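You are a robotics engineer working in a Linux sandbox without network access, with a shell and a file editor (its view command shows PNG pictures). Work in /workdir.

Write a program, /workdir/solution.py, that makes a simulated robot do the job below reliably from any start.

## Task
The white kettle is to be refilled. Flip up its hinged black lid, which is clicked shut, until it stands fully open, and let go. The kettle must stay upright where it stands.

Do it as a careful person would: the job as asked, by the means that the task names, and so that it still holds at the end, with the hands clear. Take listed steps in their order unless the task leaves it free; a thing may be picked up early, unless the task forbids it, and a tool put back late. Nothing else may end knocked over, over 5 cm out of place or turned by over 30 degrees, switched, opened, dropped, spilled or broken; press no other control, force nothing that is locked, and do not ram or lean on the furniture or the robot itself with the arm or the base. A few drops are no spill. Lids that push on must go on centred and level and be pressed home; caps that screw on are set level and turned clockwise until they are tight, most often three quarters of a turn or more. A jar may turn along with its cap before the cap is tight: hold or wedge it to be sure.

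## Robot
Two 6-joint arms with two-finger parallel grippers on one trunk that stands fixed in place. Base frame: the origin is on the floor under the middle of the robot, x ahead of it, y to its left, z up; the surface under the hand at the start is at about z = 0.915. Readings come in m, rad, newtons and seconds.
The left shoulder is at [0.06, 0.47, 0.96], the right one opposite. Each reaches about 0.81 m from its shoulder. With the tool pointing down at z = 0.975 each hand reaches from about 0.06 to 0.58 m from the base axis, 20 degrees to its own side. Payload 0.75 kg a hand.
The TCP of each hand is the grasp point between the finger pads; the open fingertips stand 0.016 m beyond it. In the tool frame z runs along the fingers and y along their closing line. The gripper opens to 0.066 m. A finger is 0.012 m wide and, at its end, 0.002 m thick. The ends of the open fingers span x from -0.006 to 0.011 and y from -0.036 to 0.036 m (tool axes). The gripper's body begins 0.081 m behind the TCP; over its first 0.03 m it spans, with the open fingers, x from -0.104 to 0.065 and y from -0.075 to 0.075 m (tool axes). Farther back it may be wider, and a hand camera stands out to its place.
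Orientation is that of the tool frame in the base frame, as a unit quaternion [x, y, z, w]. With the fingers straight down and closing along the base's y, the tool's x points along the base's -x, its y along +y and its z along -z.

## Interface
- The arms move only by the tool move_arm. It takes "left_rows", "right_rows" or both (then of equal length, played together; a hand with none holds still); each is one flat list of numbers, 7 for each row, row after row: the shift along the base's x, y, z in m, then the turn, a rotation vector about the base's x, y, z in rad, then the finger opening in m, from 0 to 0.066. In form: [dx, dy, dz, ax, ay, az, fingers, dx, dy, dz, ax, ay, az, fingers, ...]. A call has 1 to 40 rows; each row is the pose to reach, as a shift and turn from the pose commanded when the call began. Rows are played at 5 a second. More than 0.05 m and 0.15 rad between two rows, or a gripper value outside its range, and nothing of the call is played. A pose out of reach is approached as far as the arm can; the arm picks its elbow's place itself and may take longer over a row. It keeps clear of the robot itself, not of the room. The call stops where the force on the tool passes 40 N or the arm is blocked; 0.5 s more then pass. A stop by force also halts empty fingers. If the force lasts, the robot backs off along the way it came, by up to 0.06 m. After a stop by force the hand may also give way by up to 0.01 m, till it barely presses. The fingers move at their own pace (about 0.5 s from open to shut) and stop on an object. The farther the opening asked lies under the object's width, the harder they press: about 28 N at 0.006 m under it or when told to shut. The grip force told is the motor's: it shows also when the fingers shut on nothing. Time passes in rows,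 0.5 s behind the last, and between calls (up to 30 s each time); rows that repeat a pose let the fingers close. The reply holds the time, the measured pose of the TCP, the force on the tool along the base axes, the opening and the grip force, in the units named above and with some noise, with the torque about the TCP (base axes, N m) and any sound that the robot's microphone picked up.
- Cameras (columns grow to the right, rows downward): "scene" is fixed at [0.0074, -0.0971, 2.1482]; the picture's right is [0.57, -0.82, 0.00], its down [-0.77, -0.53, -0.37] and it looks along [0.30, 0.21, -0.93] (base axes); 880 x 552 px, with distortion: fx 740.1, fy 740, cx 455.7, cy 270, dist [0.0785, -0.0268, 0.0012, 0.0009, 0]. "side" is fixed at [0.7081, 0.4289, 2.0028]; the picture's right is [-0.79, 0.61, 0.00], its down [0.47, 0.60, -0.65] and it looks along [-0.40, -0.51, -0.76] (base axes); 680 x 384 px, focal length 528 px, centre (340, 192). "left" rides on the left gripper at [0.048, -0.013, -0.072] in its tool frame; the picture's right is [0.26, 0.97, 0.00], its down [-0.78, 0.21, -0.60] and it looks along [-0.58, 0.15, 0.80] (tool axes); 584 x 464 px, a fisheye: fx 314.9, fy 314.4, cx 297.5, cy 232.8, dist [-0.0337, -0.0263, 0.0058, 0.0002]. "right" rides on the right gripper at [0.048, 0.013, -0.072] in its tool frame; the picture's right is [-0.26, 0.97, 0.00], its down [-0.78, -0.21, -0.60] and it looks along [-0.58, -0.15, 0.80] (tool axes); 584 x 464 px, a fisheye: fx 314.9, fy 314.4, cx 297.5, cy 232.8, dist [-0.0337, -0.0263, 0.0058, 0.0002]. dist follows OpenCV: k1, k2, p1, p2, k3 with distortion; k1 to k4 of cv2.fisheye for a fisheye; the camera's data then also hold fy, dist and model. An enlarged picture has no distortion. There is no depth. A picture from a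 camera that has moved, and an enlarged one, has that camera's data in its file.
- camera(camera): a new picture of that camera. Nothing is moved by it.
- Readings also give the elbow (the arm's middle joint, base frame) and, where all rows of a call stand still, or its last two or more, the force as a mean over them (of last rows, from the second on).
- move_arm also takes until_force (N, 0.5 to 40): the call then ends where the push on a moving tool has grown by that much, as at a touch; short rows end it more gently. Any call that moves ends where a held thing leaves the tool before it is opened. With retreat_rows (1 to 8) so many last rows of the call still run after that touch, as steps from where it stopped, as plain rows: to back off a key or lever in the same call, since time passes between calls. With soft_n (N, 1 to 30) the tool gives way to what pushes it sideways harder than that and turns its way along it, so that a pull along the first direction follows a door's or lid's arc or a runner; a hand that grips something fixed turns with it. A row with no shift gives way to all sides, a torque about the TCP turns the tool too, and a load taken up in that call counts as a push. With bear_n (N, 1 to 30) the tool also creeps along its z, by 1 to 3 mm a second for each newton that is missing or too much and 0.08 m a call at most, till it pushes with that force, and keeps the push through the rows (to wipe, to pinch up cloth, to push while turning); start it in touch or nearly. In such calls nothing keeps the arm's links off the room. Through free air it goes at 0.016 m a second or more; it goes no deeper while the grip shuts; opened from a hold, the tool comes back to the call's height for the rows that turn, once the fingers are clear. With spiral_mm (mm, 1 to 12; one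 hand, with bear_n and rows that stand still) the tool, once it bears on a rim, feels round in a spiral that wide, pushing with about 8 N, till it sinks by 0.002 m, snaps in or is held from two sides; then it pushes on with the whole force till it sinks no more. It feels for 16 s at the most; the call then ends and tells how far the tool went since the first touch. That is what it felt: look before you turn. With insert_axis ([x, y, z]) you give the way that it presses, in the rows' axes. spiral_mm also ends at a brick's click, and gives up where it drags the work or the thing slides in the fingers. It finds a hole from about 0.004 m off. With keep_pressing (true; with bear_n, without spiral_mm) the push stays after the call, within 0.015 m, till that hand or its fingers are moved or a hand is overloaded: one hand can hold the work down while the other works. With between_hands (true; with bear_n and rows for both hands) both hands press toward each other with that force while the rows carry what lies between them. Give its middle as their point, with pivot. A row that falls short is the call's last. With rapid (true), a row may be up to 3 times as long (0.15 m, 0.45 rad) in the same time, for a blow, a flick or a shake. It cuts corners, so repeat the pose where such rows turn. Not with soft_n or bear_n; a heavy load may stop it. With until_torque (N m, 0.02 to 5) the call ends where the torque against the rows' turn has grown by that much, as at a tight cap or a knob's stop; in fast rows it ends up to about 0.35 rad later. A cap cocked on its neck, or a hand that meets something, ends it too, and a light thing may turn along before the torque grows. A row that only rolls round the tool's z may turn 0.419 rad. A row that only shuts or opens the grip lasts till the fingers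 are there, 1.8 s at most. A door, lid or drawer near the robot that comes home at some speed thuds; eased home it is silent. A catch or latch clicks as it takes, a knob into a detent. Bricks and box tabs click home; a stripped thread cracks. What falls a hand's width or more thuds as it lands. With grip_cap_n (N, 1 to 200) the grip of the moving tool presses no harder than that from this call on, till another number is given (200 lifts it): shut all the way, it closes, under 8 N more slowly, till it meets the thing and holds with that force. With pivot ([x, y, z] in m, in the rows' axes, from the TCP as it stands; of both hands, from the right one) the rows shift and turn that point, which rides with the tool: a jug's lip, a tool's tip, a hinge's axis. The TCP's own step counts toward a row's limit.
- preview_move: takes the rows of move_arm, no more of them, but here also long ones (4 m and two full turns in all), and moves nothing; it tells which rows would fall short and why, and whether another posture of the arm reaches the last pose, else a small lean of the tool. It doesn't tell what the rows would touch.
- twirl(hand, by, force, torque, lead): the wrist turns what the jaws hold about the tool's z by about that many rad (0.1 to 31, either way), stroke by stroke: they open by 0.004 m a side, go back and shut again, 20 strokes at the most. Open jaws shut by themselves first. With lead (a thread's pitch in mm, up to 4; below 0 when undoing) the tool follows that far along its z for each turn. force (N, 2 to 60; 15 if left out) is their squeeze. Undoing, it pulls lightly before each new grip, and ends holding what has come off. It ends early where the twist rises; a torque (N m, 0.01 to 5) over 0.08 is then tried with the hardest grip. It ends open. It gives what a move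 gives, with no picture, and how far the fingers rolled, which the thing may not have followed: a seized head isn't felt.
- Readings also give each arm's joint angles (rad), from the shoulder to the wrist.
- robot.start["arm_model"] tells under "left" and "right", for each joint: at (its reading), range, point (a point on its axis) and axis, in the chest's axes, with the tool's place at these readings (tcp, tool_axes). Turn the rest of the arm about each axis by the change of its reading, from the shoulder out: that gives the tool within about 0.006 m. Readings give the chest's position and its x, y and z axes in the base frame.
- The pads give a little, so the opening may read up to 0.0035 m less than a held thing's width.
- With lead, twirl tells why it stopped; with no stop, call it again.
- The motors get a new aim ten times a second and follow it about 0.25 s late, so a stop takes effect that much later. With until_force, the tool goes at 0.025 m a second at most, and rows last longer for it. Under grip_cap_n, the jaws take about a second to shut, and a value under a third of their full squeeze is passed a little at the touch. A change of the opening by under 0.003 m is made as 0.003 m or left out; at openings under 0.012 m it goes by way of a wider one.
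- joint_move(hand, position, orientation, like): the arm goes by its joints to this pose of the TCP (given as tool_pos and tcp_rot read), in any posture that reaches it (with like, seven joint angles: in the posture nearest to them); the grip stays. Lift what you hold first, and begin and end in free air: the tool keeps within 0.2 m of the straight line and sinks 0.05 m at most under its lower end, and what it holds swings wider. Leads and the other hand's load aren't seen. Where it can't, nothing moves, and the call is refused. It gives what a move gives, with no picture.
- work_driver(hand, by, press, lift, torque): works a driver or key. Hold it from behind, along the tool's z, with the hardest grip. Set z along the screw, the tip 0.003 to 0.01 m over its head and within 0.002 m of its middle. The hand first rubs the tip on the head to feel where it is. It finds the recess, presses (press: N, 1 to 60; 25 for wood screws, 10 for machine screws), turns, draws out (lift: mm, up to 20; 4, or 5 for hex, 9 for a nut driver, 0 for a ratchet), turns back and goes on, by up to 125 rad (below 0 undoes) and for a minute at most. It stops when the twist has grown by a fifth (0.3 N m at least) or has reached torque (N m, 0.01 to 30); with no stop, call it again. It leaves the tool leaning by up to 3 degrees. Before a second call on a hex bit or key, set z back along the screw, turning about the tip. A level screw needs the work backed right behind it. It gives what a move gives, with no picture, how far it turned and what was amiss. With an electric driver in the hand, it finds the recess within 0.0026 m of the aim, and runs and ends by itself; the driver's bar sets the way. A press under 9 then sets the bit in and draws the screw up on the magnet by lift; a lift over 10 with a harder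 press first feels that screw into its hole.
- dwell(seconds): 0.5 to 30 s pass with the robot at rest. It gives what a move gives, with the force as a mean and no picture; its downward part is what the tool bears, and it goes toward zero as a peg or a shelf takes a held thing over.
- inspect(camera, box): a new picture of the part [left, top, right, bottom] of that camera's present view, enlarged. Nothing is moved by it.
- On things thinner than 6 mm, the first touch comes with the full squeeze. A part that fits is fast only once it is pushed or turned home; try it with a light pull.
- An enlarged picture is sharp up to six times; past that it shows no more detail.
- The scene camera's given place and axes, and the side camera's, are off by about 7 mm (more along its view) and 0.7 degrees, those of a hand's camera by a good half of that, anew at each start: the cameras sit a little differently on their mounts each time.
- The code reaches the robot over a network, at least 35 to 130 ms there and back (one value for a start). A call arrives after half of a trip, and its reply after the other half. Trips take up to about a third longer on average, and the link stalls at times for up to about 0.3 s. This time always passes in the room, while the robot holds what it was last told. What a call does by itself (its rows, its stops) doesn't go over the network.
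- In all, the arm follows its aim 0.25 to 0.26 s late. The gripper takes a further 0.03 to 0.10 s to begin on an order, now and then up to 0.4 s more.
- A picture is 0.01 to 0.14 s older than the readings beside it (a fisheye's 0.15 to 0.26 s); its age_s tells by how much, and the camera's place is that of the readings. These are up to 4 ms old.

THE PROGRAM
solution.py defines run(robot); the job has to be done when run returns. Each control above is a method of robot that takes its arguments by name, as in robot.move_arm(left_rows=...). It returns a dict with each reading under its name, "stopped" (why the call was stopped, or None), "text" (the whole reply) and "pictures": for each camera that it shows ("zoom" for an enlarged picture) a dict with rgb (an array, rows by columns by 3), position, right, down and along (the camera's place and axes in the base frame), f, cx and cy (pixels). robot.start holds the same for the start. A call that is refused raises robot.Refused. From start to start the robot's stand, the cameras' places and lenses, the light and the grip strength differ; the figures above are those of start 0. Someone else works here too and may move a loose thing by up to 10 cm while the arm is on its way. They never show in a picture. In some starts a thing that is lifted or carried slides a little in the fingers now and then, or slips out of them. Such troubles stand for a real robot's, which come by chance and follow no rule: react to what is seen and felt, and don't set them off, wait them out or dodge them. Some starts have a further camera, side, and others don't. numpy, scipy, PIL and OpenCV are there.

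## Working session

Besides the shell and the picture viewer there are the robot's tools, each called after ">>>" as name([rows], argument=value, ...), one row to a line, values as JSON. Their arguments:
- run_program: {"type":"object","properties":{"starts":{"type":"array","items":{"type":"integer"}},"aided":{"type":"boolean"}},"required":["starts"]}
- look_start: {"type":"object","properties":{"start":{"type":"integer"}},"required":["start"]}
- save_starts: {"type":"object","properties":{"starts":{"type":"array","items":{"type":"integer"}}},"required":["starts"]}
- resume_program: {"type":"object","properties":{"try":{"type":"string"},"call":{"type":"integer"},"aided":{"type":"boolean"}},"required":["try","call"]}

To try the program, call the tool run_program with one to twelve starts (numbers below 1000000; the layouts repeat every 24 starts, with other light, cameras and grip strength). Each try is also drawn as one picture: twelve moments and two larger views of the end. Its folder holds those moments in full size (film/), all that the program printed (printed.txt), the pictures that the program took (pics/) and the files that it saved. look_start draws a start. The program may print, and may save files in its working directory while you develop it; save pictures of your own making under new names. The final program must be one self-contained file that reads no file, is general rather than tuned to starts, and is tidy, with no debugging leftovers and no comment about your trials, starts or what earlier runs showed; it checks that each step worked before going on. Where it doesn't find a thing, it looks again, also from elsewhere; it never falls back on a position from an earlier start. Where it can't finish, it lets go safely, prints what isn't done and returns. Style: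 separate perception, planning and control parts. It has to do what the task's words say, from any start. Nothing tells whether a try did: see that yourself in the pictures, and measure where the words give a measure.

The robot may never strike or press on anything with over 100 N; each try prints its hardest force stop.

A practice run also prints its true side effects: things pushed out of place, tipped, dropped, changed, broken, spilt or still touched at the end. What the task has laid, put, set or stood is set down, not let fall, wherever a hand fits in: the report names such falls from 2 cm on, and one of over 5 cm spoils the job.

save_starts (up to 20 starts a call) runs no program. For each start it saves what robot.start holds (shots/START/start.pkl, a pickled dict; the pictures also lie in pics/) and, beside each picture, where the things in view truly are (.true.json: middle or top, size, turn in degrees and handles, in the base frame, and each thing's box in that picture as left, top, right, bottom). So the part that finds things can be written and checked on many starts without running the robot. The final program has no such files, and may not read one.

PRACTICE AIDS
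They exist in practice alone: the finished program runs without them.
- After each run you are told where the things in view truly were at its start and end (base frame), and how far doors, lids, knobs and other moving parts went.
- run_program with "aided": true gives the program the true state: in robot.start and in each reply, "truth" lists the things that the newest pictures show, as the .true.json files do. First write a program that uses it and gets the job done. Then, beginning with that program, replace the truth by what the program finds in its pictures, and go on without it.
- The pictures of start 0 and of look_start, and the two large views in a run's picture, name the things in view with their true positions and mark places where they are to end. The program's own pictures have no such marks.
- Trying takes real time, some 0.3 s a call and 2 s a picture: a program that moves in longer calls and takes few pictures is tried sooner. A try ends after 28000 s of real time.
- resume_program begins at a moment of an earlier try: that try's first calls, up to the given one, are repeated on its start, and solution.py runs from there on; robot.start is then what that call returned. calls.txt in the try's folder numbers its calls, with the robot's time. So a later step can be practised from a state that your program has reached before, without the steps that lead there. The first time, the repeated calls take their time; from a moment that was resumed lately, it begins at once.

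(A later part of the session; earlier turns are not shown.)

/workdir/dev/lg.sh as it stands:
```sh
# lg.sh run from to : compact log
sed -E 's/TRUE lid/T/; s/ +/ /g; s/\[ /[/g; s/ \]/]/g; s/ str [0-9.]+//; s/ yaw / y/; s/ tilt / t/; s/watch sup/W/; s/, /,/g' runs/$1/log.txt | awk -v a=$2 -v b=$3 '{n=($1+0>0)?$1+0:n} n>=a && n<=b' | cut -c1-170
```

```bash
cd /workdir; cat dev/src/f_job.py dev/src/z_debug.py
```

```text
# ================================================================================================
# The job
# ================================================================================================

ATTEMPTS = 5
STANDOFF = 0.09
KNOB_TOLERANCE = 0.002
HOLD_DEPTH = 0.012  # how far the helper aims below the rim: about a newton for each millimetre
UNLATCHED = 3.5 * DEG
FULLY_OPEN = LID_OPEN - 3 * DEG
UPRIGHT = 12 * DEG  # as a hand's camera sees it, which may itself be turned by several degrees


def views_of_counter(robot, arms):
    """New pictures from one place after another: the fixed cameras first, then the hands'."""
    for camera in ("scene", "side"):
        if camera in robot.start["pictures"]:
            yield take_picture(robot, camera)
    for arm in arms.values():
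        arm.travel(plan_survey(arm.kinematics))
        view = arm.look()
        arm.travel(arm.home)
        yield view


def locate_kettle(robot, arms):
    places = [Kettle.standing(x, y, 0)
              for x, y in product(np.linspace(0.33, 0.63, 3), np.linspace(-0.45, 0.45, 7))]
    for view in views_of_counter(robot, arms):
        kettle = search_kettle(view, places, 0.09)
        if kettle:
            return Kettle.standing(*kettle.top[:2], kettle.yaw, kettle.lid_angle)
    raise Setback("the kettle was not found")


def sight_kettle(arm, pose, expected):
    """Takes the arm to a viewpoint and finds the kettle in its camera, near the expected place."""
    arm.calibrate_camera(plan_backdrops(expected, arm.kinematics))
    arm.travel(pose)
    kettle = search_kettle(arm.look(), [expected], 0.12)
    if kettle is None:
        raise Setback(f"the {arm.side} camera does not show the kettle where it was")
    return kettle


def track_kettle(arm, expected, shift, turn):
    """The kettle in a new picture from this arm, within about this shift and turn of the last."""
    fit = refit_kettle(arm.look(), expected, shift, turn)
    if fit.support() < MIN_SUPPORT:
        raise Setback(f"the {arm.side} camera lost sight of the kettle")
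    return fit.model


class Attempt:
    """One go at the lid.

    The two arms' readings disagree by centimetres, so each has its own estimate of the kettle, and
    only shifts in the kettle's frame pass from the helper to the worker.
    """

    def __init__(self, arms, kettle):
        self.grip = plan_grip(kettle, {side: arm.kinematics for side, arm in arms.items()})
        self.worker = arms[self.grip.side]
        self.helper, = (arm for arm in arms.values() if arm is not self.worker)
        self.overview = plan_overview(kettle, self.grip, self.worker.kinematics)
        self.post = plan_watch(kettle, self.grip, self.helper.kinematics)
        self.hold = plan_hold(kettle, self.helper.kinematics)
        self.at_hand = kettle  # the worker's estimate
        self.seen = kettle  # the helper's latest estimate from its post
        self.rest = kettle  # the same from before the knob was touched
        self.at_lid = False  # whether the worker's fingers are near the lid
        self.trail = []  # the worker's poses since it took hold of the knob

    def carry_out(self):
        try:
            self.seen = sight_kettle(self.helper, self.post, self.seen)
            if self.seen.lid_angle < FULLY_OPEN:
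                self.approach()
                self.take_knob()
                self.unlatch()
                self.swing()
                self.let_go()
            self.confirm()
        finally:
            self.withdraw()

    def watch(self):
        """Renews the helper's estimate from its post."""
        for shift, turn in ((0.004, 1.5 * DEG), (0.015, 5 * DEG)):
            fit = fit_any_lid(self.helper.look(), self.seen, shift, turn)
            if fit.support() > MIN_SUPPORT:
                self.seen = fit.model
                return
        raise Setback(f"the {self.helper.side} camera lost sight of the kettle")

    def check_stance(self):
        self.watch()
        stance = Kettle(self.rest.body.inverse() @ self.seen.body)
        if stance.tilt > 4 * DEG or stance.body.p[2] > 0.008:
            raise Setback("the kettle came up with its lid")
        if np.linalg.norm(stance.body.p) > 0.02:
            raise Setback("the kettle began to slide")

    def holding(self):
        return abs(self.worker.width - KNOB_WIDTH) < 0.005

    def check_grip(self):
        if not self.holding():
            raise Setback("the knob is not between the fingers")

    def knob_miss(self):
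        """How far the knob lies from the middle of the worker's pads, in the tool frame."""
        self.worker.settle()
        self.at_hand = track_kettle(self.worker, self.at_hand, 0.005, 1.5 * DEG)
        return self.worker.pose.to_local(self.at_hand.knob) - PAD

    def approach(self):
        """Brings the open fingers round the knob, with a new look after each move."""
        worker = self.worker
        self.at_hand = sight_kettle(worker, self.overview, self.at_hand)
        worker.travel(self.grip.tool(self.at_hand, STANDOFF))
        self.at_hand = track_kettle(worker, self.at_hand, 0.015, 3 * DEG)
        self.at_lid = True
        for back in (0.045, 0.015):
            worker.move(self.grip.tool(self.at_hand, back))
            miss = self.knob_miss()
        for _ in range(8):
            worker.move(worker.pose.shifted(worker.pose.R @ miss))
            miss = self.knob_miss()
            if np.abs(miss).max() < KNOB_TOLERANCE:
                return
        raise Setback("the fingers did not get round the knob")

    def take_knob(self):
        self.watch()
        self.rest = self.seen
        self.worker.set_jaws(0.0)
        self.check_grip()
        if np.abs(self.knob_miss()).max() > 2 * KNOB_TOLERANCE:
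            raise Setback("the knob lies too near the edge of the pads")
        self.trail.append(self.worker.pose)

    def unlatch(self):
        """Pulls the catch open, which may take more than the kettle weighs."""
        if self.seen.lid_angle > UNLATCHED:
            return
        if self.hold is None:
            self.pull_catch()
        else:
            try:
                self.hold_down()
                self.pull_catch()
            finally:
                self.stand_back()
        self.check_stance()
        if self.seen.lid_angle < UNLATCHED:
            raise Setback("the lid is still shut")

    def hold_down(self):
        """Lays the helper's shut fingers on the spout's rim and bears down on it."""
        helper, above = self.helper, self.hold.shifted(0.022 * Z)
        helper.set_jaws(0.0)
        helper.travel(self.seen.body @ above.backed(0.05))
        kettle = track_kettle(helper, self.seen, 0.015, 3 * DEG)
        for _ in range(5):
            helper.move(kettle.body @ above)
            kettle = track_kettle(helper, kettle, 0.005, 1.5 * DEG)
            if np.linalg.norm((kettle.body.to_local(helper.pose.p) - above.p)[:2]) < 0.003:
                break
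        else:
            raise Setback("the fingers did not get over the spout")
        helper.move(kettle.body @ self.hold, step=0.004)
        helper.strain(-HOLD_DEPTH * Z)
        height = (kettle.body.to_local(helper.pose.p) - self.hold.p)[2]
        if not -0.005 < height < 0.009:
            raise Setback("the fingers did not come to rest on the spout")

    def pull_catch(self):
        """Pulls harder and harder along the knob's arc until the knob comes up."""
        worker, start = self.worker, self.worker.pose
        way = replace(self.at_hand, lid_angle=UNLATCHED).knob_way
        worker.move(start.shifted(0.004 * way), step=0.002)
        for _ in range(20):
            worker.strain(0.003 * way)
            self.check_grip()
            if (worker.pose.p - start.p) @ way > 0.008:
                worker.strained = False
                return
        worker.move(start)
        raise Setback("the catch did not give")

    def stand_back(self):
        """Lifts the helper off the spout and returns it to its post."""
        lifted = self.helper.pose.shifted(0.025 * Z)
        self.helper.move(lifted, lifted.backed(0.05))
        self.helper.set_jaws(JAWS_OPEN)
        self.helper.travel(self.post)

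    def swing(self):
        """Raises the lid to its stop, in a grip that is light enough to turn on the knob."""
        self.worker.set_jaws(0.0, LIGHT_GRIP)
        for _ in range(14):
            if self.seen.lid_angle < FULLY_OPEN:
                self.raise_lid(min(10 * DEG, 0.7 * (LID_OPEN - self.seen.lid_angle) + 1 * DEG))
        for _ in range(2):
            if FULLY_OPEN < self.seen.lid_angle < LID_OPEN - 1 * DEG:
                self.raise_lid(LID_OPEN - self.seen.lid_angle + 0.5 * DEG)
        if self.seen.lid_angle < FULLY_OPEN:
            raise Setback("the lid did not come all the way up")

    def raise_lid(self, by):
        """Leads the knob along its arc, and across the arc to where the kettle stood at rest."""
        lid_angle = self.seen.lid_angle + by
        raised = replace(self.seen, lid_angle=lid_angle)
        back = replace(self.rest, lid_angle=lid_angle).knob - raised.knob
        shift = raised.knob - self.seen.knob + back - (back @ raised.knob_way) * raised.knob_way
        pads = self.worker.pose.to_world(PAD) + self.at_hand.body.R @ self.rest.body.R.T @ shift
        axes = self.grip.tool(replace(self.at_hand, lid_angle=lid_angle)).R
        self.trail.append(self.worker.pose)
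        self.worker.move(Pose(pads - axes @ PAD, axes), step=0.004)
        self.check_grip()
        self.check_stance()

    def let_go(self):
        """Opens the jaws and draws the fingers straight back from the knob."""
        self.worker.set_jaws(JAWS_OPEN)
        self.worker.move(self.worker.pose.backed(STANDOFF))
        self.at_lid = False

    def confirm(self):
        self.watch()
        if self.seen.lid_angle < FULLY_OPEN:
            raise Setback("the lid did not stay fully open")
        if self.seen.tilt > UPRIGHT:
            raise Setback("the kettle does not stand upright")

    def withdraw(self):
        """Lowers the lid if it is still held, lets go, and takes both hands home."""
        if self.at_lid:
            if self.trail and self.holding():
                self.worker.move(*reversed(self.trail), step=0.004)
            self.let_go()
        if np.linalg.norm(self.worker.pose.p - self.worker.home.p) > 0.05:
            self.worker.travel(self.overview)
            self.worker.travel(self.worker.home)
        self.helper.travel(self.helper.home)


def run(robot):
    arms = {side: Arm(robot, side) for side in ("left", "right")}
    for _ in range(ATTEMPTS):
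        try:
            Attempt(arms, locate_kettle(robot, arms)).carry_out()
        except (Setback, robot.Refused) as setback:
            print(f"Setback: {setback}.")
        else:
            print("Done: the lid stands fully open, the kettle is upright and the hands are clear.")
            return
    print("Not done: the kettle's lid could not be left standing fully open.")


# ---------------- development wrapper ----------------
import pickle, time, traceback
_D = dict(n=0, log=[], truth=None, job=None, ims=[], views=[])
def _tr(name):
    for t in _D['truth'] or []:
        if t['name'] == name: return t
def _truth():
    l, k = _tr('kettle lid'), _tr('kettle')
    return 'TRUE lid %s k %s yaw %s tilt %s' % (l and l['now'], k and k['centre'], k and k['yaw'], k and k['tilt']) if l or k else ''
class _Proxy:
    def __init__(s, r): s._r = r; s.start = r.start; s.Refused = r.Refused
    def __getattr__(s, name):
        f = getattr(s._r, name)
        def g(**kw):
            r = f(**kw); _D['n'] += 1
            if r.get('truth'): _D['truth'] = r['truth']
            if name == 'camera': _D['pic'] = r['pictures'][kw['camera']]
            else: _D['last'] = r
            if r['stopped']: print('   STOP', r['stopped'][:150])
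            for l in r['text'].split('\n'):
                if 'out of reach' in l or 'short' in l: print('   STOP?', l[:220])
            return r
        return g
def _draw(view, model, text):
    im = (255 * (view.rgb / 255.) ** 0.65).astype(np.uint8).copy()
    if model is not None:
        o = trace_outline(view, model)
        if len(o.pixels):
            off, c = find_edges(view, o, 3); ok = (c * (np.abs(off) < 1.6)).max(1) > .3
            for (x, y), k in zip(o.pixels, ok): cv2.circle(im, (int(x + .5), int(y + .5)), 1, (0, 255, 0) if k else (255, 0, 0), -1)
    if view.fisheye: im = im[::-1, ::-1].copy()
    im = cv2.resize(im, (584, 464)); cv2.putText(im, text, (4, 16), 0, .55, (255, 0, 255), 2)
    cv2.imwrite('fit_%03d.jpg' % _D['n'], im[..., ::-1])
_best_of = best_of
def best_of(fits):
    f = _best_of(fits); _D['fit'] = f; return f
def _wrap(name):
    f = globals()[name]
    def g(view, *a, **k):
        t = time.process_time(); r = f(view, *a, **k); _D['view'] = view
        if name != 'fit_kettle' and name != 'fit_any_lid':
            fit = _D['fit']; _draw(view, fit and fit.model, '%d %s' % (_D['n'], name))
            print(_D['n'], name, 'sup %.2f' % (fit.support() if fit else 0), _ks(r) if isinstance(r, Kettle) else r and (np.round((r.tool.p - a[0].tool.p) @ r.tool.R * 1e3, 1)), '%.1fs' % (time.process_time() - t), _truth())
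        return r
    globals()[name] = g
def _ks(k): return 'knob %s rot %s lid %.1f' % (k.knob.round(4), np.round(Rotation.from_matrix(k.body.R).as_rotvec() / DEG, 1), k.lid_angle / DEG)
for _n in ('search_kettle', 'find_fingers', 'fit_kettle', 'fit_any_lid'): _wrap(_n)
def _meth(cls, name, after):
    f = getattr(cls, name)
    def g(s, *a, **k):
        r = None
        try:
            r = f(s, *a, **k); return r
        finally: after(s, r, *a, **k)
    setattr(cls, name, g)
_track_kettle = track_kettle
def track_kettle(arm, *a):
    try: return _track_kettle(arm, *a)
    finally:
        fit = _D['fit']; k = fit.model; _draw(_D['view'], k, '%d track' % _D['n'])
        print(_D['n'], 'track', arm.side[0], 'sup %.2f knob %.2f' % (fit.support(), fit.support(LID_KNOB)), _ks(k), 'in tool', (arm.pose.to_local(k.knob) * 1e3).round(1), _truth())
        _D['tracks'].append((_D['pic'], k.body.p, k.body.R, k.lid_angle, arm.pose.p, arm.pose.R, arm.camera_error, arm.width))
def _lead(s):
    q = s.kinematics.inverse(s.pose, s.joints); return ((s.kinematics.inverse(s.command, q) - q) * 1e3).round().astype(int)
def _strain(s, r, *a): print(_D['n'], '  strain', s.side[0], s.pose.p.round(4), 'lead', _lead(s), 'F', _D['last'][s.side + '_force'], 'w', s.width, _truth())
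def _watch(s, r, *a, **kw):
    fit = _D['fit']; k = fit.model; _draw(_D['view'], k, '%d watch %.1f' % (_D['n'], k.lid_angle / DEG))
    rest = s.rest if s.trail else k; rel = rest.body.inverse() @ k.body
    _D['views'].append((_D['pic'], k.body.p, k.body.R, k.lid_angle, _tr('kettle lid'), _tr('kettle'), s.helper.pose.p, s.helper.pose.R))
    print(_D['n'], 'watch sup %.2f lid %.2f' % (fit.support(), fit.support(LID)), 'LID %.1f' % (k.lid_angle / DEG), 'foot', (rel.p * 1e3).round(1), 'rot', np.round(Rotation.from_matrix(rel.R).as_rotvec() / DEG, 1), _truth())
def _move(s, r, *a, **k):
    goal = a[-1]
    F = np.array(_D['last'][s.side + '_force'])
    print(_D['n'], '  move', s.side[0], 'err', ((s.pose.p - goal.p) * 1e3).round(1), (turn_between(goal.R, s.pose.R) / DEG).round(1), 'lead', _lead(s), 'F %.0f' % np.linalg.norm(F), 'w', s.width, 'g', _D['last'][s.side + '_grasp_force'], 'str %.3f' % s.kinematics.stretch(s.pose), 'CLICK' * ('click' in _D['last']['text'].lower()), 'THUD' * ('thud' in _D['last']['text'].lower()))
def _init(s, r, *a):
    if hasattr(s, 'post'): print('plan', s.grip.side, np.round(np.array([s.grip.azimuth, s.grip.pitch_shut, s.grip.pitch_open]) / DEG), 'post', s.post.p.round(2), 'overview', s.overview.p.round(2))
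_meth(Attempt, 'watch', _watch); _meth(Arm, 'move', _move); _meth(Arm, 'strain', _strain); _meth(Attempt, '__init__', _init)
_cs = Attempt.check_stance
def _check_stance(s):
    _cs(s)
    if INSPECT:
        w = s.worker; w.play([w.command]); k = replace(s.at_hand, lid_angle=s.seen.lid_angle)
        k = replace(k, body=k.body.shifted(w.pose.to_world(PAD) - k.knob))
        try: track_kettle(w, k, .004, 2 * DEG)
        except Setback: pass
Attempt.check_stance = _check_stance
INSPECT = True
_lg = Attempt.let_go
def _let_go(s):
    if s.holding() and len(s.trail) > 3:
        v = s.worker.look(); k = replace(s.at_hand, lid_angle=s.seen.lid_angle); _draw(v, None, 'held')
    _lg(s)
Attempt.let_go = _let_go
_run = run
_print = print
def print(*a):
    t = ' '.join(map(str, a)); _D['log'].append(t)
    if t.startswith(('Setback', 'Done', 'Not done', 'Traceback', '   STOP')): _print(_D['n'], t)
def run(robot):
    np.set_printoptions(suppress=True, linewidth=250)
    _D['truth'] = robot.start.get('truth'); _D['tracks'] = []
    try: _run(_Proxy(robot))
    except Exception: print(traceback.format_exc())
    pickle.dump(_D['views'], open('views.pkl', 'wb')); pickle.dump(_D['tracks'], open('tracks.pkl', 'wb'))
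    open('log.txt', 'w').write('\n'.join(_D['log']) + '\n')
```

```bash
cd /workdir; ls runs | tail -20; cat dev/t_lid.py; cat dev/lc.sh; cat dev/fits.py; ls runs/028_start50; head -c 6000 runs/028_start50/log.txt
```

```text
024_start42
024_start43
024_start44
024_start45
024_start46
024_start47
024_start48
024_start49
024_start50
024_start51
024_start52
025_start41
025_start45
025_start7
026_start7
027_start7
028_start0
028_start41
028_start45
028_start50
import pickle,sys
from sol import *
np.set_printoptions(suppress=True,linewidth=200,precision=1)
for r in sys.argv[1:]:
    print(r)
    for pic,p,R,lid,tp,tR,ce,w in pickle.load(open(f'/workdir/runs/{r}/tracks.pkl','rb')):
        tool=Pose(tp,tR);v=View(pic,tR@ce);v.hide(Fingers(tool,w),4)
        k=Kettle(Pose(p,R),lid)
        f=fit_kettle(v,k,.005,1.5*DEG,1.5*DEG)
        f=fit_kettle(v,f.model,.005,1.5*DEG,1.5*DEG)
        print(' w %.3f lid %.1f -> %.1f'%(w,lid/DEG,f.model.lid_angle/DEG),'sup %.2f'%f.support(),tool.to_local(k.knob)*1e3,tool.to_local(f.model.knob)*1e3,turn_between(R,f.model.body.R)/DEG)
sh dev/lg.sh $1 $2 $3 | sed -E 's/ knob \[[^]]*\] rot \[[^]]*\]//'
import sys,glob,cv2,numpy as np
fs=sorted(glob.glob(sys.argv[1]+'/fit_*.jpg'))
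if len(sys.argv)>2: fs=[f for f in fs if int(f[-7:-4]) in map(int,sys.argv[2].split(','))]
ims=[cv2.imread(f) for f in fs];n=4 if len(ims)<=12 else 6
ims+=[ims[0]*0]*(-len(ims)%n)
S=np.vstack([np.hstack(ims[i:i+n]) for i in range(0,len(ims),n)]);k=min(1,2000/S.shape[1])
cv2.imwrite('/workdir/dev/v.png',cv2.resize(S,None,fx=k,fy=k,interpolation=cv2.INTER_AREA))
calls.txt
film
film.png
fit_001.jpg
fit_003.jpg
fit_005.jpg
fit_007.jpg
fit_009.jpg
fit_011.jpg
fit_014.jpg
fit_017.jpg
fit_020.jpg
fit_021.jpg
fit_024.jpg
fit_027.jpg
fit_037.jpg
fit_039.jpg
fit_041.jpg
fit_043.jpg
fit_048.jpg
fit_051.jpg
fit_054.jpg
fit_055.jpg
fit_058.jpg
fit_061.jpg
fit_071.jpg
fit_073.jpg
fit_075.jpg
fit_077.jpg
fit_080.jpg
fit_084.jpg
fit_087.jpg
fit_088.jpg
fit_091.jpg
fit_094.jpg
fit_104.jpg
fit_106.jpg
fit_108.jpg
fit_110.jpg
fit_113.jpg
fit_116.jpg
fit_121.jpg
fit_122.jpg
fit_125.jpg
fit_128.jpg
fit_138.jpg
fit_140.jpg
fit_142.jpg
fit_144.jpg
fit_147.jpg
fit_151.jpg
fit_155.jpg
fit_156.jpg
fit_159.jpg
fit_162.jpg
log.txt
pics
printed.txt
solution.py
tracks.pkl
views.pkl
1 search_kettle sup 0.67 knob [ 0.4462 -0.0446  1.1243] rot [-0.9  0.2  0.8] lid -0.6 3.6s TRUE lid -0.0 k None yaw None tilt None
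plan left [-54.  26.  65.] post [ 0.25 -0.11  1.15] overview [0.3  0.11 1.16]
2   move r err [-0.5  1.1 -8. ] [-0.8  0.7 -0.1] lead [ -3   6  -4  24  -3 -26] F 5 w 0.066 g 0.1 str 0.388  
3 find_fingers sup 0.69 [ 3.7  3.8 -3.5] 2.6s TRUE lid -0.0 k [0.44, 0.011, 1.013] yaw 90.0 tilt 0
4   move r err [-1.3  0.7 -1. ] [-0.  -0.   0.8] lead [ -5   9 -22  13  11  -8] F 16 w 0.066 g 0.1 str 0.465  
5 search_kettle sup 0.68 knob [ 0.4417 -0.052   1.1004] rot [-1.5  6.8 -0.8] lid -0.1 2.2s TRUE lid -0.0 k [0.44, 0.011, 1.013] yaw 90.0 tilt 0
6   move l err [-0.4 -1.6 -6.4] [0.5 0.4 0. ] lead [ -1   6 -15  16   1 -16] F 12 w 0.066 g 0.2 str 0.422  
7 find_fingers sup 0.71 [11.7 -8.9 -7.6] 2.7s TRUE lid -0.0 k [0.44, 0.011, 1.013] yaw 90.0 tilt 0
8   move l err [-1.3 -0.1  0.2] [-0.4 -0.  -0.4] lead [ -1  12 -23   3  15  -3] F 17 w 0.066 g 0.0 str 0.498  
9 search_kettle sup 0.66 knob [ 0.4452 -0.0369  1.1372] rot [ 1.4 -1.7  1.6] lid 0.4 2.4s TRUE lid -0.0 k [0.44, 0.011, 1.013] yaw 90.0 tilt 0
10   move l err [ 2.  -0.3 -2.5] [0.4 0.2 0.2] lead [-6  5 -6  6  4 -6] F 7 w 0.066 g 0.0 str 0.481  
11 track l sup 0.68 knob 0.67 knob [ 0.4369 -0.0412  1.1376] rot [ 0.3 -1.9 -0.2] lid 0.0 in tool [ -2.4 -10.9  95.7] TRUE lid -0.0 k [0.44, 0.011, 1.013] yaw 90.0 tilt 0
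12   move l err [ 0.4 -0.6 -1.7] [-0.1  0.  -0.2] lead [  1   3 -22   3  12  -4] F 17 w 0.066 g 0.0 str 0.495  
14 track l sup 0.67 knob 0.65 knob [ 0.4352 -0.041   1.137 ] rot [ 0.4 -1.8 -0.3] lid -0.0 in tool [ 0.1 -1.  52.8] TRUE lid -0.0 k [0.44, 0.011, 1.013] yaw 90.0 tilt 0
15   move l err [-0.1  0.5 -0.4] [0.2 0.1 0. ] lead [  2   2 -20  -4  11   4] F 19 w 0.066 g 0.0 str 0.510  
17 track l sup 0.67 knob 0.71 knob [ 0.4349 -0.0415  1.1369] rot [ 0.6 -1.5  0.2] lid -0.2 in tool [-0.5 -0.7 25.5] TRUE lid -0.0 k [0.44, 0.011, 1.013] yaw 90.0 tilt 0
18   move l err [-0.1  0.5 -1.6] [ 0.2  0.1 -0. ] lead [  2   3 -22  -3  10   4] F 19 w 0.066 g 0.1 str 0.519  
20 track l sup 0.70 knob 0.73 knob [ 0.434  -0.041   1.1367] rot [ 0.3 -1.8  0.4] lid -0.2 in tool [-0.8 -0.4  8.8] TRUE lid -0.0 k [0.44, 0.011, 1.013] yaw 90.0 tilt 0
21 watch sup 0.65 lid 0.63 LID -0.3 foot [0. 0. 0.] rot [0. 0. 0.] TRUE lid -0.0 k [0.44, 0.011, 1.013] yaw 90.0 tilt 0
24 track l sup 0.68 knob 0.72 knob [ 0.4341 -0.0407  1.1366] rot [ 0.1 -1.9  0.9] lid -0.3 in tool [1.5 0.8 8.1] TRUE lid -0.0 k [0.44, 0.011, 1.013] yaw 90.0 tilt 0
26   move r err [ 2.  -2.8  0.3] [ 0.6 -0.3 -0.6] lead [ -5   7 -23  -3  13   4] F 15 w 0.0 g 0.1 str 0.427  
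27 track r sup 0.29 knob 0.17 knob [ 0.4491 -0.0447  1.1291] rot [ 2.6  5.7 -1.2] lid -0.2 in tool [-44.2  26.4  88.2] TRUE lid -0.0 k [0.44, 0.011, 1.013] yaw 90.0 tilt 0
28   move r err [2.3 0.5 0.4] [-0.1  0.2 -0.2] lead [ -5 -24  -1   4  12  -5] F 15 w 0.0 g 0.0 str 0.436  
30   move r err [ 0.6 -0.1  4. ] [ 0.3 -1.  -0.3] lead [ -3   7 -17   7   4   1] F 16 w 0.0658 g 0.0 str 0.467  
31   move l err [ 0.1 -0.2  0. ] [-0.1 -0.  -0.2] lead [ -2  -2 -15  16  16 -14] F 7 w 0.0229 g 18.5 str 0.520  
33   move l err [ 0.5 -1.7 -6.1] [-0.   0.3  0. ] lead [ -4 -32 -13  16  25 -19] F 18 w 0.066 g 0.0 str 0.474  
34   move l err [-2.8  1.4  4.5] [-0.4  0.7 -0.9] lead [  4 -27 -15   0   9   1] F 7 w 0.066 g 0.1 str 0.501  
35   move l err [-2.7  2.2  5.1] [ 0.5 -0.8 -0. ] lead [ 1  9 -7  0  4 -1] F 15 w 0.066 g 0.0 str 0.468  
36   move r err [ 0.3 -0.8  3. ] [ 0.6 -0.7 -0. ] lead [ 3 10 -9 -3  5  1] F 14 w 0.0658 g 0.1 str 0.468  
Setback: the right camera lost sight of the kettle.
37 search_kettle sup 0.66 knob [ 0.4464 -0.0445  1.1236] rot [-1.   0.2  0.7] lid -0.4 3.7s TRUE lid -0.0 k None yaw None tilt None
plan left [-54.  26.  65.] post [ 0.25 -0.11  1.15] overview [0.3  0.11 1.16]
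38   move r err [-2.7  2.3 -4.6] [-0.8 -0.3 -0.1] lead [ -6   0 -13  12  -7  -7] F 15 w 0.0658 g 0.0 str 0.466  
39 search_kettle sup 0.68 knob [ 0.4418 -0.0527  1.1006] rot [-1.5  6.7 -0.9] lid -0.2 2.4s TRUE lid -0.0 k [0.44, 0.011, 1.013] yaw 90.0 tilt 0
40   move l err [-2.6 -2.3 -3.6] [ 0.1  0.4 -0.3] lead [  0   7 -15   3   3  -4] F 15 w 0.066 g 0.1 str 0.498  
41 search_kettle sup 0.65 knob [ 0.4454 -0.0372  1.1382] rot [ 1.3 -2.1  1.7] lid -0.1 2.5s TRUE lid -0.0 k [0.44, 0.011, 1.013] yaw 90.0 tilt 0
42   move l err [ 1.1  0.4 -3.5] [0.4 0.3 0.1] lead [-4  4 -7 -5  1  5] F 6 w 0.066 g 0.0 str 0.479  
43 track l sup 0.69 knob 0.68 knob [ 0.4369 -0.0416  1.1382] rot [ 0.2 -1.9 -0.1] lid -0.1 in tool [ -3.5 -10.5  96.4] TRUE lid -0.0 k [0.44, 0.011, 1.013] yaw 90.0 tilt 0
44   move l err [ 0.8  0.5 -0.1] [-0.1  0.   0.4] lead [ -4   4 -20  14   4 -18] F 16 w 0.066 g 0.0 str 0.496  
48 track l sup 0.67 knob 0.64 knob [ 0.4356 -0.0412  1.1372] rot [ 0.4 -1.8 -0.1] lid -0.1 in tool [ 2.7 -2.1 54. ] TRUE lid -0.0 k [0.44, 0.011, 1.013] yaw 90.0 tilt 0
49   move l err [-1.8 -1.  -1.4] [ 0.   0.  -0.3] lead [  1   3 -21   6  13  -9] F 16 w 0.066 g 0.0 str 0.510  
51 track l sup 0.68 knob 0.72 knob [ 0.4347 -0.0414  1.1368] rot [ 0.5 -1.5  0.2] lid -0.1 in tool [-0.8  1.4 24.4] TRUE lid -0.0 k [0.44, 0.011, 1.013] yaw 90.0 tilt 0
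52   move l err [ 0.7  0.1 -1.3] [ 0.1 -0.  -0.1] lead [ -4   1 -22   0  16  -1] F 21 w 0.066 g 0.0 str 0.518  
54 track l sup 0.70 knob 0.74 knob [ 0.4338 -0.0409  1.1365] rot [ 0.3 -1.8  0.3] lid -0.2 in tool [-0.2 -1.2  8.5] TRUE lid -0.0 k [0.44, 0.011, 1.013] yaw 90.0 tilt 0
55 watch sup 0.65 lid 0.66 LID -0.4 foot [0. 0. 0.] rot [0. 0. 0.] TRUE lid -0.0 k [0.44, 0.011, 1.013] yaw 90.0 tilt 0
58 track l sup 0.68 knob 0.71 knob [ 0.4343 -0.0408  1.1366] rot [ 0.1 -1.8  0.7] lid -0.3 in tool [0.2 0.5 8.4] TRUE lid -0.0 k [0.44, 0.011, 1.013] yaw 90.0 tilt 0
60   move r err [-1.6 -3.8  1.1] [ 0.6 -0.   0.2] lead [  0   8 -22 -15   9  16] F 15 w 0.0 g 25.1 str 0.425  
61 track r sup 0.30 knob 0.12 knob [ 0.4492 -0.0449  1.1299] rot [ 2.9  5.4 -0.9] lid -0.2 in tool [-46.7  23.4  90.7] TRUE l
```

```bash
cd /workdir; python3 dev/fits.py runs/028_start50 21,27,61,94; ls runs/028_start0/fit_*; grep "track r" runs/02[4-8]*/log.txt | cut -c1-190 | head -70
```

```text
runs/028_start0/fit_001.jpg
runs/028_start0/fit_003.jpg
runs/028_start0/fit_005.jpg
runs/028_start0/fit_007.jpg
runs/028_start0/fit_009.jpg
runs/028_start0/fit_011.jpg
runs/028_start0/fit_016.jpg
runs/028_start0/fit_019.jpg
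runs/028_start0/fit_022.jpg
runs/028_start0/fit_023.jpg
runs/028_start0/fit_026.jpg
runs/028_start0/fit_029.jpg
runs/028_start0/fit_031.jpg
runs/028_start0/fit_033.jpg
runs/028_start0/fit_049.jpg
runs/028_start0/fit_051.jpg
runs/028_start0/fit_054.jpg
runs/028_start0/fit_056.jpg
runs/028_start0/fit_058.jpg
runs/028_start0/fit_060.jpg
runs/028_start0/fit_062.jpg
runs/028_start0/fit_064.jpg
runs/028_start0/fit_066.jpg
runs/028_start0/fit_068.jpg
runs/028_start0/fit_070.jpg
runs/028_start0/fit_072.jpg
runs/028_start0/fit_074.jpg
runs/028_start0/fit_076.jpg
runs/028_start0/fit_078.jpg
runs/028_start0/fit_080.jpg
runs/028_start0/fit_081.jpg
runs/028_start0/fit_084.jpg
runs/024_start41/log.txt:22 track r sup 0.58 knob 0.40 knob [ 0.4391 -0.027   1.1326] rot [-1.5 -1.9  0.9] lid -0.2 in tool [-2.1 25.5 93.7] 
runs/024_start41/log.txt:24 track r sup 0.64 knob 0.58 knob [ 0.4371 -0.0257  1.1329] rot [-1.5 -2.   2. ] lid -0.3 in tool [-16.3  24.6  41.7] 
runs/024_start42/log.txt:22 track r sup 0.64 knob 0.41 knob [ 0.4421 -0.03    1.1362] rot [-0.2  2.8  1.2] lid -0.0 in tool [-25.2  34.9  97.2] 
runs/024_start42/log.txt:24 track r sup 0.65 knob 0.40 knob [ 0.4435 -0.0325  1.1363] rot [0.7 2.2 2.4] lid -0.1 in tool [-17.8  20.8  39.7] 
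runs/024_start43/log.txt:22 track r sup 0.66 knob 0.29 knob [ 0.4501 -0.0354  1.1497] rot [ 5.   5.9 -2.4] lid -0.2 in tool [-49.4  40.6 101.7] 
runs/024_start43/log.txt:24 track r sup 0.62 knob 0.56 knob [ 0.4481 -0.0371  1.1448] rot [ 4.9  6.3 -0.7] lid -0.2 in tool [-13.3  21.9  39.2] 
runs/024_start43/log.txt:26 track r sup 0.62 knob 0.54 knob [ 0.448  -0.0366  1.1461] rot [4.7 6.3 0.1] lid -0.2 in tool [-14.3  23.6  42. ] 
runs/024_start44/log.txt:22 track r sup 0.61 knob 0.47 knob [ 0.4387 -0.0288  1.1303] rot [-2.4 -0.9  2.7] lid -0.2 in tool [-7.1 31.5 95.4] 
runs/024_start44/log.txt:24 track r sup 0.62 knob 0.46 knob [ 0.4388 -0.0279  1.1321] rot [-2.2 -1.3  3.4] lid -0.2 in tool [-18.5  21.8  42.2] 
runs/024_start45/log.txt:22 track r sup 0.65 knob 0.44 knob [ 0.4405 -0.0274  1.1368] rot [-1.1  1.6  1.9] lid 0.0 in tool [-16.1  38.8 101.1] 
runs/024_start45/log.txt:24 track r sup 0.68 knob 0.52 knob [ 0.441  -0.0295  1.1375] rot [0.1 0.8 2.7] lid -0.2 in tool [-16.2  23.1  39.6] 
runs/024_start46/log.txt:22 track r sup 0.67 knob 0.47 knob [ 0.446  -0.0337  1.1482] rot [ 3.4  2.6 -0.3] lid -0.2 in tool [-28.7  27.2  94. ] 
runs/024_start46/log.txt:24 track r sup 0.68 knob 0.57 knob [ 0.4446 -0.0349  1.1463] rot [ 3.6  2.7 -0.1] lid -0.3 in tool [-14.1  22.7  40.9] 
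runs/024_start47/log.txt:26 track r sup 0.65 knob 0.46 knob [ 0.4446 -0.0287  1.1394] rot [ 1.3  4.  -1.4] lid 0.1 in tool [-22.9  37.5 106.5] 
runs/024_start47/log.txt:28 track r sup 0.62 knob 0.52 knob [ 0.4425 -0.0292  1.1385] rot [ 1.5  3.8 -0.8] lid -0.0 in tool [-13.   26.1  41.2] 
runs/024_start47/log.txt:30 track r sup 0.65 knob 0.57 knob [ 0.4425 -0.03    1.1383] rot [ 1.9  3.3 -0.4] lid -0.2 in tool [-16.8  22.2  38.8] 
runs/024_start48/log.txt:24 track r sup 0.61 knob 0.43 knob [ 0.4377 -0.0748  1.1289] rot [-1.5  4.5 -0.1] lid -0.0 in tool [-27.   52.1 105.1] 
runs/024_start48/log.txt:26 track r sup 0.66 knob 0.44 knob [ 0.4403 -0.0781  1.1297] rot [-0.6  3.8  2.6] lid -0.2 in tool [-16.3  18.9  39.3] 
runs/024_start48/log.txt:28 track r sup 0.65 knob 0.45 knob [ 0.4399 -0.0778  1.1309] rot [-0.4  3.7  3.2] lid -0.2 in tool [-15.5  22.9  40.6] 
runs/024_start49/log.txt:22 track r sup 0.66 knob 0.37 knob [0.4434 0.0221 1.132 ] rot [-1.1  0.   0.8] lid -0.3 in tool [-4.2 52.6 90.3] 
runs/024_start49/log.txt:24 track r sup 0.66 knob 0.53 knob [0.441  0.0235 1.1322] rot [-1.1  0.   1.5] lid -0.3 in tool [-12.5  33.7  36.5] 
runs/024_start49/log.txt:26 track r sup 0.66 knob 0.51 knob [0.4408 0.0234 1.1326] rot [-1.1 -0.   1.7] lid -0.3 in tool [-11.8  29.1  34.6] 
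runs/024_start51/log.txt:22 track r sup 0.64 knob 0.41 knob [ 0.4454 -0.083   1.1417] rot [0.8 0.7 1.6] lid -0.0 in tool [-29.9  27.9  90.9] 
runs/024_start51/log.txt:24 track r sup 0.65 knob 0.43 knob [ 0.4452 -0.0847  1.1421] rot [1.4 0.2 1.9] lid -0.2 in tool [-14.   21.8  40.8] 
runs/024_start52/log.txt:22 track r sup 0.65 knob 0.42 knob [0.4413 0.0224 1.139 ] rot [ 1.5  1.2 -0.5] lid -0.3 in tool [-10.7  48.2  90.4] 
runs/024_start52/log.txt:24 track r sup 0.66 knob 0.55 knob [0.4395 0.0231 1.1384] rot [1.5 1.2 0.1] lid -0.3 in tool [-12.3  32.8  34.5] 
runs/025_start41/log.txt:30 track r sup 0.59 knob 0.45 knob [ 0.439  -0.0263  1.1326] rot [-1.6 -2.   0.7] lid -0.1 in tool [-0.  27.2 95.9] TRUE lid 0.1 k [0.44, 0.012, 1.013] yaw 90.0 tilt
runs/025_start41/log.txt:32 track r sup 0.66 knob 0.53 knob [ 0.4368 -0.025   1.1334] rot [-1.7 -2.2  2.1] lid -0.3 in tool [-17.7  22.   42.5] TRUE lid 0.1 k [0.44, 0.012, 1.013] yaw 90.0 t
runs/025_start41/log.txt:66 track r sup 0.58 knob 0.42 knob [ 0.4382 -0.0249  1.1316] rot [-2.2 -1.5  0.9] lid -0.1 in tool [ 2.  35.4 95.9] TRUE lid 0.0 k [0.439, 0.012, 1.013] yaw 90.0 til
runs/025_start41/log.txt:68 track r sup 0.63 knob 0.41 knob [ 0.4361 -0.0236  1.1331] rot [-1.6 -2.1  1.9] lid -0.2 in tool [-18.2  25.1  43.4] TRUE lid 0.0 k [0.439, 0.012, 1.013] yaw 90.0 
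runs/025_start41/log.txt:70 track r sup 0.63 knob 0.40 knob [ 0.4366 -0.024   1.1326] rot [-1.7 -2.   2.1] lid -0.2 in tool [-14.2  21.9  41.7] TRUE lid 0.0 k [0.439, 0.012, 1.013] yaw 90.0 
runs/025_start45/log.txt:30 track r sup 0.64 knob 0.47 knob [ 0.4389 -0.0281  1.1357] rot [-0.3  0.9  1.8] lid -0.3 in tool [-13.3  40.7 100. ] TRUE lid 0.1 k [0.44, 0.012, 1.013] yaw 90.0 t
runs/025_start45/log.txt:32 track r sup 0.67 knob 0.46 knob [ 0.4396 -0.0279  1.1381] rot [-0.   0.4  2.4] lid -0.3 in tool [-19.3  21.   41.1] TRUE lid 0.1 k [0.44, 0.012, 1.013] yaw 90.0 t
runs/025_start7/log.txt:22 track r sup 0.64 knob 0.41 knob [0.4473 0.0141 1.1242] rot [-4.1 -0.4  1.3] lid -0.0 in tool [ 4.  46.6 93.1] TRUE lid -0.0 k [0.44, 0.061, 1.013] yaw 90.0 tilt 0
runs/025_start7/log.txt:24 track r sup 0.65 knob 0.00 knob [0.4466 0.0184 1.125 ] rot [-4.2  0.2  2.2] lid -0.3 in tool [-18.3  30.7  37.9] TRUE lid -0.0 k [0.44, 0.061, 1.013] yaw 90.0 tilt
runs/025_start7/log.txt:26 track r sup 0.67 knob 0.30 knob [0.4456 0.0176 1.1253] rot [-4.2  0.3  1.9] lid -0.3 in tool [-12.   30.1  34.6] TRUE lid -0.0 k [0.44, 0.061, 1.013] yaw 90.0 tilt
runs/028_start0/log.txt:29 track r sup 0.63 knob 0.45 knob [ 0.4392 -0.0754  1.1304] rot [-0.9  4.5 -0. ] lid -0.0 in tool [-23.8  48.4 105.2] TRUE lid -0.0 k [0.44, -0.039, 1.013] yaw 90.0 
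runs/028_start0/log.txt:31 track r sup 0.67 knob 0.42 knob [ 0.4415 -0.0779  1.1312] rot [0.1 3.6 2.5] lid -0.2 in tool [-18.   19.6  39.2] TRUE lid -0.0 k [0.44, -0.039, 1.013] yaw 90.0 til
runs/028_start0/log.txt:33 track r sup 0.67 knob 0.45 knob [ 0.4408 -0.0774  1.1325] rot [0.3 3.4 3.2] lid -0.2 in tool [-15.9  22.8  41.5] TRUE lid -0.0 k [0.44, -0.039, 1.013] yaw 90.0 til
runs/028_start41/log.txt:28 track r sup 0.59 knob 0.43 knob [ 0.4393 -0.0265  1.132 ] rot [-2.1 -1.3  0.8] lid -0.1 in tool [ 1.1 27.6 97.4] TRUE lid -0.0 k [0.44, 0.011, 1.013] yaw 90.0 til
runs/028_start41/log.txt:30 track r sup 0.64 knob 0.48 knob [ 0.4372 -0.026   1.1331] rot [-1.6 -2.   2.1] lid -0.2 in tool [-17.7  23.4  40.4] TRUE lid -0.0 k [0.44, 0.011, 1.013] yaw 90.0 
runs/028_start45/log.txt:28 track r sup 0.64 knob 0.45 knob [ 0.4401 -0.0279  1.1356] rot [-1.   1.7  1.7] lid -0.0 in tool [-14.4  38.  101.6] TRUE lid -0.0 k [0.44, 0.011, 1.013] yaw 90.0 
runs/028_start45/log.txt:30 track r sup 0.66 knob 0.38 knob [ 0.4403 -0.0295  1.1374] rot [0.1 0.6 2.6] lid -0.3 in tool [-17.3  22.4  37.1] TRUE lid -0.0 k [0.44, 0.011, 1.013] yaw 90.0 til
runs/028_start45/log.txt:32 track r sup 0.67 knob 0.41 knob [ 0.4401 -0.0292  1.1374] rot [0.1 0.5 2.7] lid -0.3 in tool [-18.9  24.7  38.1] TRUE lid -0.0 k [0.44, 0.011, 1.013] yaw 90.0 til
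runs/028_start50/log.txt:27 track r sup 0.29 knob 0.17 knob [ 0.4491 -0.0447  1.1291] rot [ 2.6  5.7 -1.2] lid -0.2 in tool [-44.2  26.4  88.2] TRUE lid -0.0 k [0.44, 0.011, 1.013] yaw 90.0 
runs/028_start50/log.txt:61 track r sup 0.30 knob 0.12 knob [ 0.4492 -0.0449  1.1299] rot [ 2.9  5.4 -0.9] lid -0.2 in tool [-46.7  23.4  90.7] TRUE lid -0.0 k [0.44, 0.011, 1.013] yaw 90.0 
runs/028_start50/log.txt:94 track r sup 0.30 knob 0.26 knob [ 0.4481 -0.0468  1.1281] rot [ 3.7  4.6 -0.8] lid -0.1 in tool [-43.2  26.6  86.8] TRUE lid -0.0 k [0.44, 0.011, 1.013] yaw 91.0 
runs/028_start50/log.txt:128 track r sup 0.29 knob 0.16 knob [ 0.449  -0.0448  1.1298] rot [ 2.6  5.6 -1.1] lid -0.0 in tool [-43.5  25.3  87. ] TRUE lid -0.0 k [0.44, 0.011, 1.013] yaw 91.0
runs/028_start50/log.txt:162 track r sup 0.44 knob 0.00 knob [ 0.4577 -0.0369  1.1352] rot [-1.2  8.6 -0.6] lid -1.3 in tool [-56.4  24.7  95.2] TRUE lid -0.0 k [0.44, 0.01, 1.013] yaw 91.0 
```

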